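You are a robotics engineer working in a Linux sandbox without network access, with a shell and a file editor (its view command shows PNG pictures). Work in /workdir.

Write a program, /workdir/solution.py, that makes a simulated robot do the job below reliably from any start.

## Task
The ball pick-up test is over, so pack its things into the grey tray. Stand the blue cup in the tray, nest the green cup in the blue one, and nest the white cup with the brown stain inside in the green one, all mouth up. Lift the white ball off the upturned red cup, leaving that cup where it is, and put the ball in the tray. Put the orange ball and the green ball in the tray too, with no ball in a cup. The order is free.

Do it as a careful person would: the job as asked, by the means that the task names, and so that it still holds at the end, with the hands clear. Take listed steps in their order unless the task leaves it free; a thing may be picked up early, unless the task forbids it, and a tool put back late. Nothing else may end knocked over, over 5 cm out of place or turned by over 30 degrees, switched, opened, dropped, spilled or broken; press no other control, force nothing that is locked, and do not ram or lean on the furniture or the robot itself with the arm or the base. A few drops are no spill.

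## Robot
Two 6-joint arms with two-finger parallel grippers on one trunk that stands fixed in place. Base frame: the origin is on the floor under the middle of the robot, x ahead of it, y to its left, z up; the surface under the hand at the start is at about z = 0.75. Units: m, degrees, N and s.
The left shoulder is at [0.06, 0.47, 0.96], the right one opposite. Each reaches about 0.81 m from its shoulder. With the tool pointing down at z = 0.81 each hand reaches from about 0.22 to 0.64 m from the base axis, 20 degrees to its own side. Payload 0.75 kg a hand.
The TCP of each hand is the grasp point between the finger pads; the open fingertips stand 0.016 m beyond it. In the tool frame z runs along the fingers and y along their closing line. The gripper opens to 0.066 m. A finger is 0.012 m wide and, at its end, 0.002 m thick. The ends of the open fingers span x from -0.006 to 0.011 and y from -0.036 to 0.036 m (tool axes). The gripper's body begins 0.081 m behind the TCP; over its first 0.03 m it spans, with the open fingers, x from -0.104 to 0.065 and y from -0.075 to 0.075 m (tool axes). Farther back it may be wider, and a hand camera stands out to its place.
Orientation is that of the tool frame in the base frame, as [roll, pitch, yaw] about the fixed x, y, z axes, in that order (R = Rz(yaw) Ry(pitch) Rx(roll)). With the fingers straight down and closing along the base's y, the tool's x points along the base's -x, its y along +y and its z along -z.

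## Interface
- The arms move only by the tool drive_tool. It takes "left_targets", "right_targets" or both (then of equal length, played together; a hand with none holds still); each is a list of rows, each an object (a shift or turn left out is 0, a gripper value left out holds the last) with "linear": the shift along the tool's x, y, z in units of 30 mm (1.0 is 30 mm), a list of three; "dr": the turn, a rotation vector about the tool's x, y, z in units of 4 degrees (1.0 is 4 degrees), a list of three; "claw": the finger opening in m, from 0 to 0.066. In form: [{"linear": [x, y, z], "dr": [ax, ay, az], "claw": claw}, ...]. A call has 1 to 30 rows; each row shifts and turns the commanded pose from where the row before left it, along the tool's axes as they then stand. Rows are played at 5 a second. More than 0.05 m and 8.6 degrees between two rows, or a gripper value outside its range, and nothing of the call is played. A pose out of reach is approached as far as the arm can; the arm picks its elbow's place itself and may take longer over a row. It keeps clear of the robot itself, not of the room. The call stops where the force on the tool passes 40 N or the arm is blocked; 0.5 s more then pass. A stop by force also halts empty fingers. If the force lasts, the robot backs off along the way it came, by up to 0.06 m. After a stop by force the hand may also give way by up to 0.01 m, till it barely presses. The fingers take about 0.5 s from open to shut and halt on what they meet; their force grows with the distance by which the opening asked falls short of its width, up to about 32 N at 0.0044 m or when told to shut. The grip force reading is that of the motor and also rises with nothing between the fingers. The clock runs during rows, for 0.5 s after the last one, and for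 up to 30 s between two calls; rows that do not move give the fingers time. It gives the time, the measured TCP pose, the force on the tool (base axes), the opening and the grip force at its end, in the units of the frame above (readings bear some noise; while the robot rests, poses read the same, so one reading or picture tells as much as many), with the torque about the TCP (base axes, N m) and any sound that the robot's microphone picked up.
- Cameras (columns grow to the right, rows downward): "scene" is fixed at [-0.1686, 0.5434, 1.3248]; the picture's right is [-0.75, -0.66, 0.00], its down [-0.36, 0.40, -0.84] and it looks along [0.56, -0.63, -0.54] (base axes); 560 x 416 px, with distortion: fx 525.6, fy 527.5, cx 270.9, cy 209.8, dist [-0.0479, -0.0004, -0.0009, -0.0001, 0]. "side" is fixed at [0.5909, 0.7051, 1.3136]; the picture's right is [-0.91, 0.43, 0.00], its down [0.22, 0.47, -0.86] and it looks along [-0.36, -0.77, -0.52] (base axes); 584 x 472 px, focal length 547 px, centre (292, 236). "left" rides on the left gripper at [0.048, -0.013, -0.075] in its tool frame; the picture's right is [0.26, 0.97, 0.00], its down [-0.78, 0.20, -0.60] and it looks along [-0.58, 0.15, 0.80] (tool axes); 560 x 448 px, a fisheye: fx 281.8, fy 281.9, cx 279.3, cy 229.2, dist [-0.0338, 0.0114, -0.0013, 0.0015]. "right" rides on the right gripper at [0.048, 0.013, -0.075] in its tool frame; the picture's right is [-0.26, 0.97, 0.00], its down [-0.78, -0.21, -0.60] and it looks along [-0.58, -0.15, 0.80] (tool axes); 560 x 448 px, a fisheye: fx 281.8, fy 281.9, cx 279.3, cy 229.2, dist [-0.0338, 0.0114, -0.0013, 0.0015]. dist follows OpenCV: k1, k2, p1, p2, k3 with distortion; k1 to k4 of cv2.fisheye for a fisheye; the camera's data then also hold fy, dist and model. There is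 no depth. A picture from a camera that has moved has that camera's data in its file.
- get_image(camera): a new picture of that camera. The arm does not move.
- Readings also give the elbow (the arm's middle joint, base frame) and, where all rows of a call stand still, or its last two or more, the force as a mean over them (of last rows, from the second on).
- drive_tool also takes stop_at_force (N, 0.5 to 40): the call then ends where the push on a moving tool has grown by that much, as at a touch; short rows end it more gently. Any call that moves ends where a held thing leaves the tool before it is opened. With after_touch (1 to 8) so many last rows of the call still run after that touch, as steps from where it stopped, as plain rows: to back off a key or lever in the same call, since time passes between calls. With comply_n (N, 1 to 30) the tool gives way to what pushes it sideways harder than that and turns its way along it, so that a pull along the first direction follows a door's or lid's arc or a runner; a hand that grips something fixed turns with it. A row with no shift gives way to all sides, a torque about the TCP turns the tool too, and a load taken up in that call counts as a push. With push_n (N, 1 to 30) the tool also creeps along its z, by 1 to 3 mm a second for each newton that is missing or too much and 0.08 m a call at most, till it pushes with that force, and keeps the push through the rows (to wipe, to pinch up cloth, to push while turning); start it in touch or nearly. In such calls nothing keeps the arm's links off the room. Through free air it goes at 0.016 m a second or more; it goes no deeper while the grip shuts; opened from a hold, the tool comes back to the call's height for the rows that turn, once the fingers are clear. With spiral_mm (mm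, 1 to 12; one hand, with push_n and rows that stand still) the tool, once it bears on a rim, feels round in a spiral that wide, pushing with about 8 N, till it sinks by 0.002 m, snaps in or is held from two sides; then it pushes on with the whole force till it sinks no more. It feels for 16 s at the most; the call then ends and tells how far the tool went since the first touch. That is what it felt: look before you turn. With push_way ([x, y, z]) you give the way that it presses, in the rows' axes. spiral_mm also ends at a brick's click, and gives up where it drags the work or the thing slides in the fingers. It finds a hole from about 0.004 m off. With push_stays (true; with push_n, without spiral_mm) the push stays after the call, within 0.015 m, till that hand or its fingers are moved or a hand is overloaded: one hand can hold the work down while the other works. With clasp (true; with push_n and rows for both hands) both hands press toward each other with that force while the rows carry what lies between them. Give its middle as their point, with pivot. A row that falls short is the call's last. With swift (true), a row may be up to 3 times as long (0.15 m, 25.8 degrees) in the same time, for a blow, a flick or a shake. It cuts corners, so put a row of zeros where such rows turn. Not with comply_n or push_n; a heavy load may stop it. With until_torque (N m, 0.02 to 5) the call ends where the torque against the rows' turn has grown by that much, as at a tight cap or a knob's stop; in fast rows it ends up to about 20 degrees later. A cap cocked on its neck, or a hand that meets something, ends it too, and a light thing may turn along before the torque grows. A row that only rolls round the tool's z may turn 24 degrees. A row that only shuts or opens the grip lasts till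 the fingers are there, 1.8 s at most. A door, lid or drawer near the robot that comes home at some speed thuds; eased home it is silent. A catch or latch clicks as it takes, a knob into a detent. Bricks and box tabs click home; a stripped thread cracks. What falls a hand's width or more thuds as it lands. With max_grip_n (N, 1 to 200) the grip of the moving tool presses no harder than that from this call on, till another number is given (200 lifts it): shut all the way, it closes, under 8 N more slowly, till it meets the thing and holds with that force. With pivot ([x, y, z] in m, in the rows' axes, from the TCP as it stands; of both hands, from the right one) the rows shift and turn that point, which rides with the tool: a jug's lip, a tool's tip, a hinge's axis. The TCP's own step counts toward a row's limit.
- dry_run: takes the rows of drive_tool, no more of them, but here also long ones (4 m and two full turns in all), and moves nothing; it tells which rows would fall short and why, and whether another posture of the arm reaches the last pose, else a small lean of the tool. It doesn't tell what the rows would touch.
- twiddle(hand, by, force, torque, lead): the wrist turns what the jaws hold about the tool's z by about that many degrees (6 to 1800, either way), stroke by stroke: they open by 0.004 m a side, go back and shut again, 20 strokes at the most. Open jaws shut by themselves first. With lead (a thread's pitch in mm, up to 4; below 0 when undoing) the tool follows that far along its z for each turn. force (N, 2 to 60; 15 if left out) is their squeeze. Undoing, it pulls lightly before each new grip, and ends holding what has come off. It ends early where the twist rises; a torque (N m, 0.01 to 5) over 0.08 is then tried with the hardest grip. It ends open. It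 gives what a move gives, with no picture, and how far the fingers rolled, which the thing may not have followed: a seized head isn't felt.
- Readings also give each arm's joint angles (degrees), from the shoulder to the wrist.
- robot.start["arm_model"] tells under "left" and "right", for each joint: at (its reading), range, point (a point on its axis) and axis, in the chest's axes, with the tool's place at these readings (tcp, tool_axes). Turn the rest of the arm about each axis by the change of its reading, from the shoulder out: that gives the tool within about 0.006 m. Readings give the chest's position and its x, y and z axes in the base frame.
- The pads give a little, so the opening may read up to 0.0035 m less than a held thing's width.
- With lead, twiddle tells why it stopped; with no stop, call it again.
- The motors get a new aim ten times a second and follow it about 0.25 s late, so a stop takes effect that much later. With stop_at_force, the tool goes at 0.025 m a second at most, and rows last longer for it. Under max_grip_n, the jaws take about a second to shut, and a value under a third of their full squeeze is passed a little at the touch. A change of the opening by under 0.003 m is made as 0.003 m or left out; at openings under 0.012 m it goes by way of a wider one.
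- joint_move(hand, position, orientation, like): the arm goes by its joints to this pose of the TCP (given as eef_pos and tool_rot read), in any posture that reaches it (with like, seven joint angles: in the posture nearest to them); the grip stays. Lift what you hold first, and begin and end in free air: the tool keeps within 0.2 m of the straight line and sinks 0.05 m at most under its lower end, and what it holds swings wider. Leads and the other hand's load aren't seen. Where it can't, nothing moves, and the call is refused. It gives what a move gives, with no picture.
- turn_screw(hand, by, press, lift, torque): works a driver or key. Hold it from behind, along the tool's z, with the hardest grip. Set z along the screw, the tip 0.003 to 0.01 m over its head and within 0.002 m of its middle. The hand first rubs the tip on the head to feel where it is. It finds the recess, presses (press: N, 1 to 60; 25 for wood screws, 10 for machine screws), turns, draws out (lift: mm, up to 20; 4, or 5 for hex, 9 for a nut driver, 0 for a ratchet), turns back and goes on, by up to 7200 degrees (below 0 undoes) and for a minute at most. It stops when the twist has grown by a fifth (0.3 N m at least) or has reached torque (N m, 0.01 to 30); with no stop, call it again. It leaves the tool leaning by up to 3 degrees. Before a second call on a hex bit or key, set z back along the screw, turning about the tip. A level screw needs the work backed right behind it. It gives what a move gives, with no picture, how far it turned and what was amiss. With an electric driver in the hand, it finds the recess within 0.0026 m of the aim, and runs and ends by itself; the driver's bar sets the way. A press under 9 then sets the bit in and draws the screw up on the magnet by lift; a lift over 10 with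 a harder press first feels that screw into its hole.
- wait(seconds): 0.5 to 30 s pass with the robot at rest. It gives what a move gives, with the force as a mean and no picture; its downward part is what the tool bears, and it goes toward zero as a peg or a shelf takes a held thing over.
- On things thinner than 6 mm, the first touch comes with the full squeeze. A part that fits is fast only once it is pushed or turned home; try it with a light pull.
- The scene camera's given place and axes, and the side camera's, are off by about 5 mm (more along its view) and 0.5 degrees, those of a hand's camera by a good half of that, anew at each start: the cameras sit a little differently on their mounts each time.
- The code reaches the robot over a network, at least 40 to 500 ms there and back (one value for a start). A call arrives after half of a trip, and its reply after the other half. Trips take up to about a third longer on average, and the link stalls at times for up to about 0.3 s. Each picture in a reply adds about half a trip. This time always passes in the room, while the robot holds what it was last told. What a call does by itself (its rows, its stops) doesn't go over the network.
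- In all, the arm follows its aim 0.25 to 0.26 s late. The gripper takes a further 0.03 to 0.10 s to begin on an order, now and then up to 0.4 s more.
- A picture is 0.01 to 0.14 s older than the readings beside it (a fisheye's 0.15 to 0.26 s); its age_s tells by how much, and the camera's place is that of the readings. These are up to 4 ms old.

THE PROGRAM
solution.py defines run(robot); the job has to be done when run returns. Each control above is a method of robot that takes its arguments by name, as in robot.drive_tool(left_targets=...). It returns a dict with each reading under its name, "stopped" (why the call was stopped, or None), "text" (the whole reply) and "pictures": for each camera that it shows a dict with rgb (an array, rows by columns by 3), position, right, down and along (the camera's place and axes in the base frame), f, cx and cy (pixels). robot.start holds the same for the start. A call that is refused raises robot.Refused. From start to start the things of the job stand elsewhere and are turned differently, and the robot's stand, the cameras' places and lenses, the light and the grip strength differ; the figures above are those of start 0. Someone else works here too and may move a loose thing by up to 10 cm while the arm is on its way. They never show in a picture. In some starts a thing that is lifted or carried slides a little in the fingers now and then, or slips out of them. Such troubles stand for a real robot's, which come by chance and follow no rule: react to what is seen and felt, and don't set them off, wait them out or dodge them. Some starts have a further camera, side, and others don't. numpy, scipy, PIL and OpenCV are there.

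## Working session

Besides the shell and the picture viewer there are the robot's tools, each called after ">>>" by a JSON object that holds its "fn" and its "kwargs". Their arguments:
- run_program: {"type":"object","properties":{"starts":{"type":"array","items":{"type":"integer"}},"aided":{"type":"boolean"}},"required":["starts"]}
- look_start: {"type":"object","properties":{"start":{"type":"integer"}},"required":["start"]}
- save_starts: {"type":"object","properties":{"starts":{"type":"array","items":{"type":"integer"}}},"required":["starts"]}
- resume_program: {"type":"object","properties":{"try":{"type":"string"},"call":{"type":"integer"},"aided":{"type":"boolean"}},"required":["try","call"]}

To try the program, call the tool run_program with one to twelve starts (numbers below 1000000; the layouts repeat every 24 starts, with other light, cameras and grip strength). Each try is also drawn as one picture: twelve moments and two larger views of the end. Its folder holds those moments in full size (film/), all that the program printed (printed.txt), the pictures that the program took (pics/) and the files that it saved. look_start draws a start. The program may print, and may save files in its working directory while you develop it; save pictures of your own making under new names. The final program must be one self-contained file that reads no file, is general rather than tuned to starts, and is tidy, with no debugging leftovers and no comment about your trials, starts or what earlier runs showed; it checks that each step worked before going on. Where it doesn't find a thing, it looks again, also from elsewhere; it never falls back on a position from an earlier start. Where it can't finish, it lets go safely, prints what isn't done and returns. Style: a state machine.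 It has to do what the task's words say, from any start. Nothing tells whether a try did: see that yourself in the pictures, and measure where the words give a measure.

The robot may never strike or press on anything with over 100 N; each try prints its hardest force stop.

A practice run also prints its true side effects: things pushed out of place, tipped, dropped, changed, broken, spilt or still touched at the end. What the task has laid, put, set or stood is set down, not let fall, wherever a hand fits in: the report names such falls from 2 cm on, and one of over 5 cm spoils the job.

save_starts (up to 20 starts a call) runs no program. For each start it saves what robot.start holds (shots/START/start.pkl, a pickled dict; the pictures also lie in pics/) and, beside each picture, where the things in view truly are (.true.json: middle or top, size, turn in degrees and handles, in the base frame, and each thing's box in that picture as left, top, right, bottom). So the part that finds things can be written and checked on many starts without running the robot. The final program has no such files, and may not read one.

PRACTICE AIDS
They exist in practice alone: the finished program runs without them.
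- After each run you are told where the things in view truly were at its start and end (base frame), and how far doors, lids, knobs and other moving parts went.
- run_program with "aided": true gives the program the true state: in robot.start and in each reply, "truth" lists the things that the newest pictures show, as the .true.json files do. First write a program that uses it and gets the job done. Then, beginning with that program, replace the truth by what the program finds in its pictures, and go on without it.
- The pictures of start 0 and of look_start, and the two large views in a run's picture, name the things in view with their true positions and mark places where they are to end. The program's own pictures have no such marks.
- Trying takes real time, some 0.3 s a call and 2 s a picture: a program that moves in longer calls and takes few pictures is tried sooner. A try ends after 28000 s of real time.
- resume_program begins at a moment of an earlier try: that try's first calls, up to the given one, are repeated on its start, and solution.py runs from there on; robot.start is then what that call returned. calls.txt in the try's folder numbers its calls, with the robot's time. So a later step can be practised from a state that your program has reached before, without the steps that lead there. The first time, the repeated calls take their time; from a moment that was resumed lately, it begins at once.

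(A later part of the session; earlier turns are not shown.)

View /workdir/runs/021_start120023/film.png

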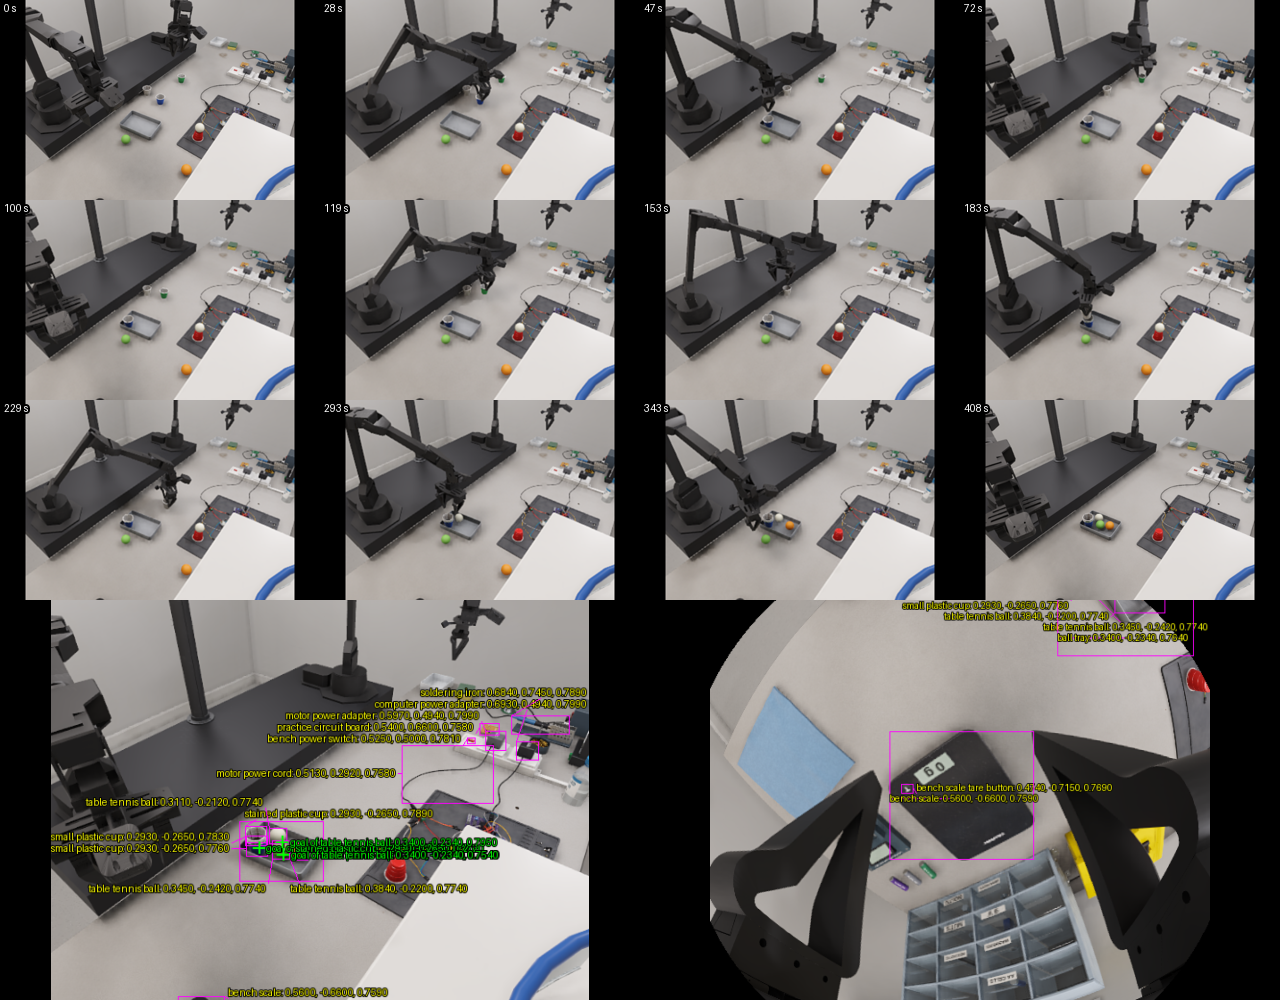

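```bash
cd /workdir && python3 - <<'E'
import numpy as np, glob, cv2
R={
120001:((.293,-.071,85),(.275,-.017),[(.32,-.046),(.291,-.119),(.285,-.079)]),
120003:((.374,-.086,82),(.399,-.035),[(.35,-.067),(.358,-.135),(.397,-.107)]),
120005:((.382,.042,-73),(.393,.095),[(.357,.068),(.375,-.001),(.403,.027)]),
120007:((.366,-.033,97),(.383,.022),[(.347,-.01),(.358,-.081),(.393,-.061)]),
120009:((.37,-.159,-52),(.377,-.213),[(.402,-.161),(.348,-.116),(.35,-.159)]),
120011:((.366,.001,-32),(.307,.012),[(.36,.025),(.383,-.029),(.41,.005)]),
120013:((.314,.029,156),(.357,-.005),[(.281,.016),(.275,.062),(.328,.041)]),
120015:((.414,-.122,-80),(.383,-.072),[(.426,-.102),(.403,-.156),(.448,-.157)]),
120017:((.45,.11,65),(.452,.167),[(.473,.116),(.436,.066),(.414,.1)]),
120019:((.358,-.112,-52),(.324,-.066),[(.406,-.13),(.337,-.127),(.372,-.157)]),
120021:((.396,.073,-81),(.407,.13),[(.369,.117),(.397,.031),(.41,.072)]),
120023:((.34,-.234,-172),(.293,-.265),[(.311,-.212),(.384,-.22),(.345,-.242)]),
}
for s,(t,c,bs) in R.items():
    a=np.radians(t[2]);M=np.array([[np.cos(a),np.sin(a)],[-np.sin(a),np.cos(a)]])
    loc=lambda p:M@(np.array(p)-t[:2])
    gap=lambda p,r:min(.082-abs(loc(p)[0]),.052-abs(loc(p)[1]))-r
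    print(s,'cup rim to wall %.0f mm'%(1e3*gap(c,.025)),'balls to wall',[round(1e3*gap(b,.02)) for b in bs],'nearest ball to cup axis %.0f mm'%(1e3*min(np.hypot(*(np.array(b)-c)) for b in bs)))
tiles=[]
for d in sorted(glob.glob('runs/02[01]_start12*'),key=lambda d:d[-6:]):
    f=sorted(glob.glob(d+'/film/11_*.png'))[0]
    im=cv2.imread(f); h,w=im.shape[:2]
    hsv=cv2.cvtColor(im,cv2.COLOR_BGR2HSV)
    m=((hsv[...,0]>33)&(hsv[...,0]<55)&(hsv[...,1]>110)&(hsv[...,2]>90)).astype(np.uint8)
    n,l,st,ce=cv2.connectedComponentsWithStats(m)
    k=1+np.argmax(st[1:,4]); x,y=ce[k].astype(int)
    p=cv2.copyMakeBorder(im,100,100,100,100,cv2.BORDER_CONSTANT)
    t=cv2.resize(p[y+100-60:y+100+60,x+100-75:x+100+75],(300,240),interpolation=cv2.INTER_CUBIC)
    cv2.putText(t,d[-6:],(4,16),0,.55,(0,255,255),2); tiles.append(t)
cv2.imwrite('dev/ends_24.png',np.vstack([np.hstack(tiles[i:i+6]) for i in range(0,24,6)]))
E
cmp solution.py runs/021_start120001/solution.py && cmp solution.py runs/020_start120000/solution.py && echo same file
```

```text
120001 cup rim to wall 4 mm balls to wall [7, 14, 25] nearest ball to cup axis 54 mm
120003 cup rim to wall 3 mm balls to wall [6, 11, 6] nearest ball to cup axis 59 mm
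120005 cup rim to wall 1 mm balls to wall [16, 13, 16] nearest ball to cup axis 45 mm
120007 cup rim to wall 3 mm balls to wall [16, 15, 9] nearest ball to cup axis 48 mm
120009 cup rim to wall -1 mm balls to wall [8, 15, 16] nearest ball to cup axis 58 mm
120011 cup rim to wall 1 mm balls to wall [15, 16, 5] nearest ball to cup axis 55 mm
120013 cup rim to wall 4 mm balls to wall [7, 13, 15] nearest ball to cup axis 54 mm
120015 cup rim to wall 2 mm balls to wall [17, 15, 5] nearest ball to cup axis 52 mm
120017 cup rim to wall 4 mm balls to wall [14, 16, 4] nearest ball to cup axis 55 mm
120019 cup rim to wall -0 mm balls to wall [5, 6, 15] nearest ball to cup axis 62 mm
120021 cup rim to wall 2 mm balls to wall [12, 20, 18] nearest ball to cup axis 40 mm
120023 cup rim to wall 3 mm balls to wall [6, 16, 23] nearest ball to cup axis 56 mm
same file
```

View /workdir/dev/ends_24.png

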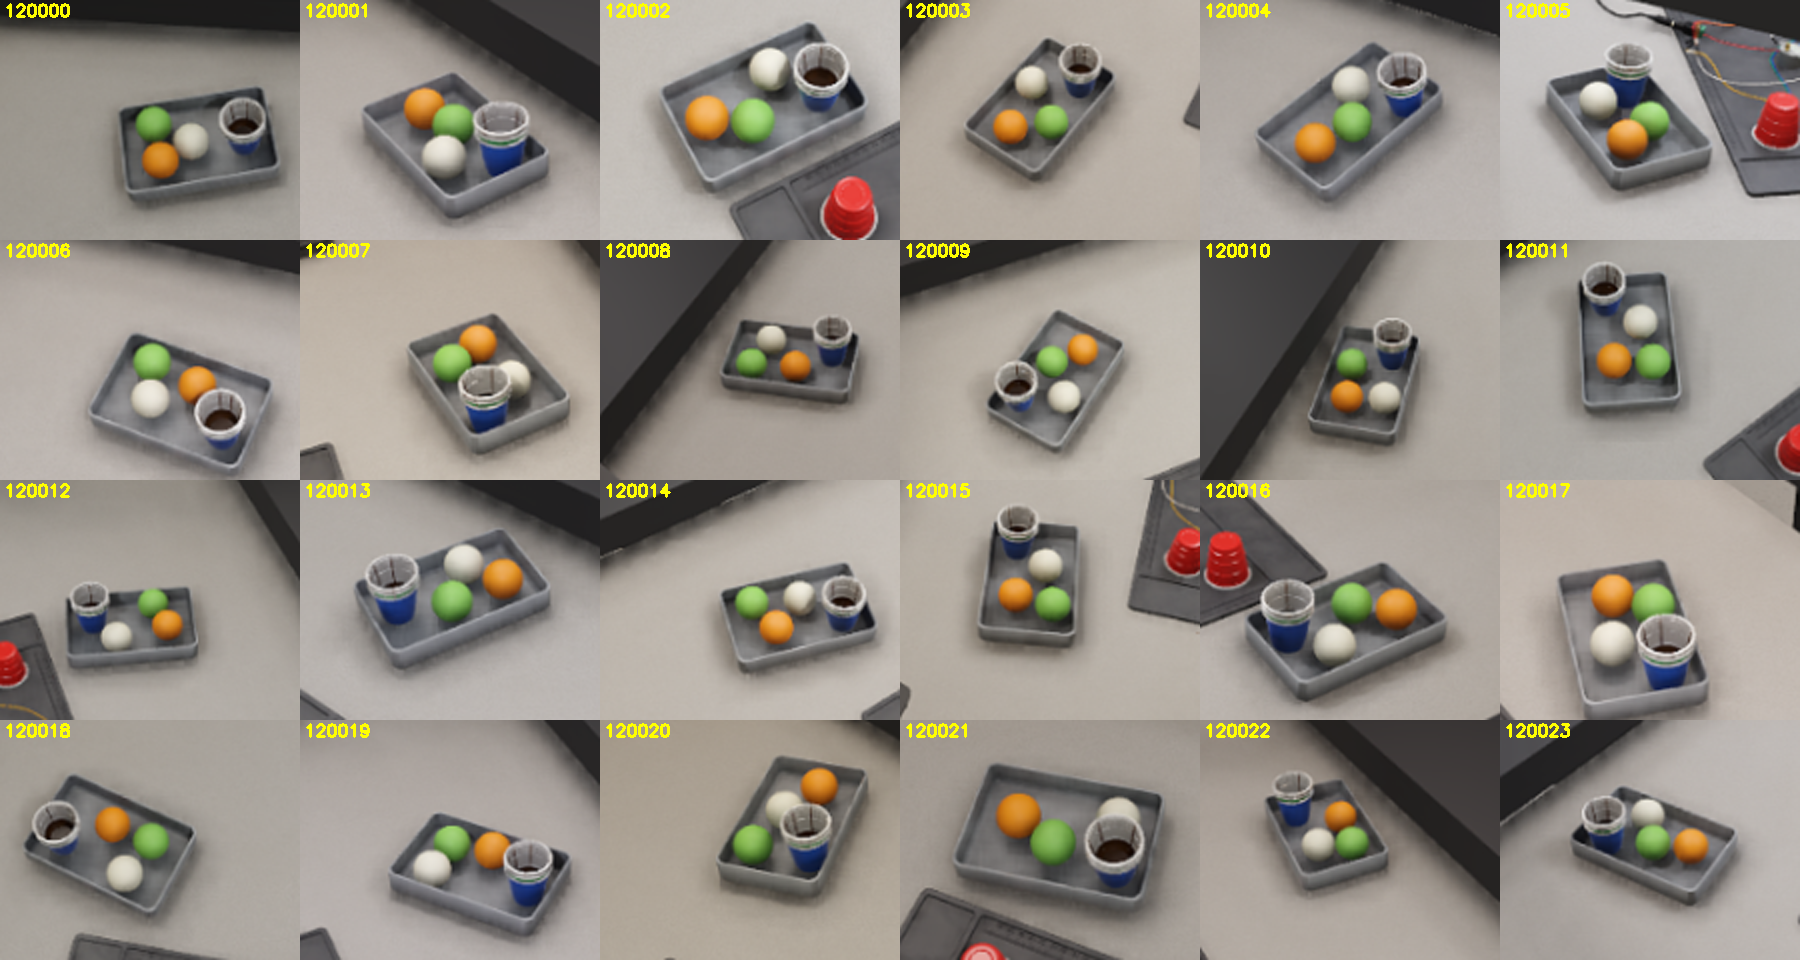

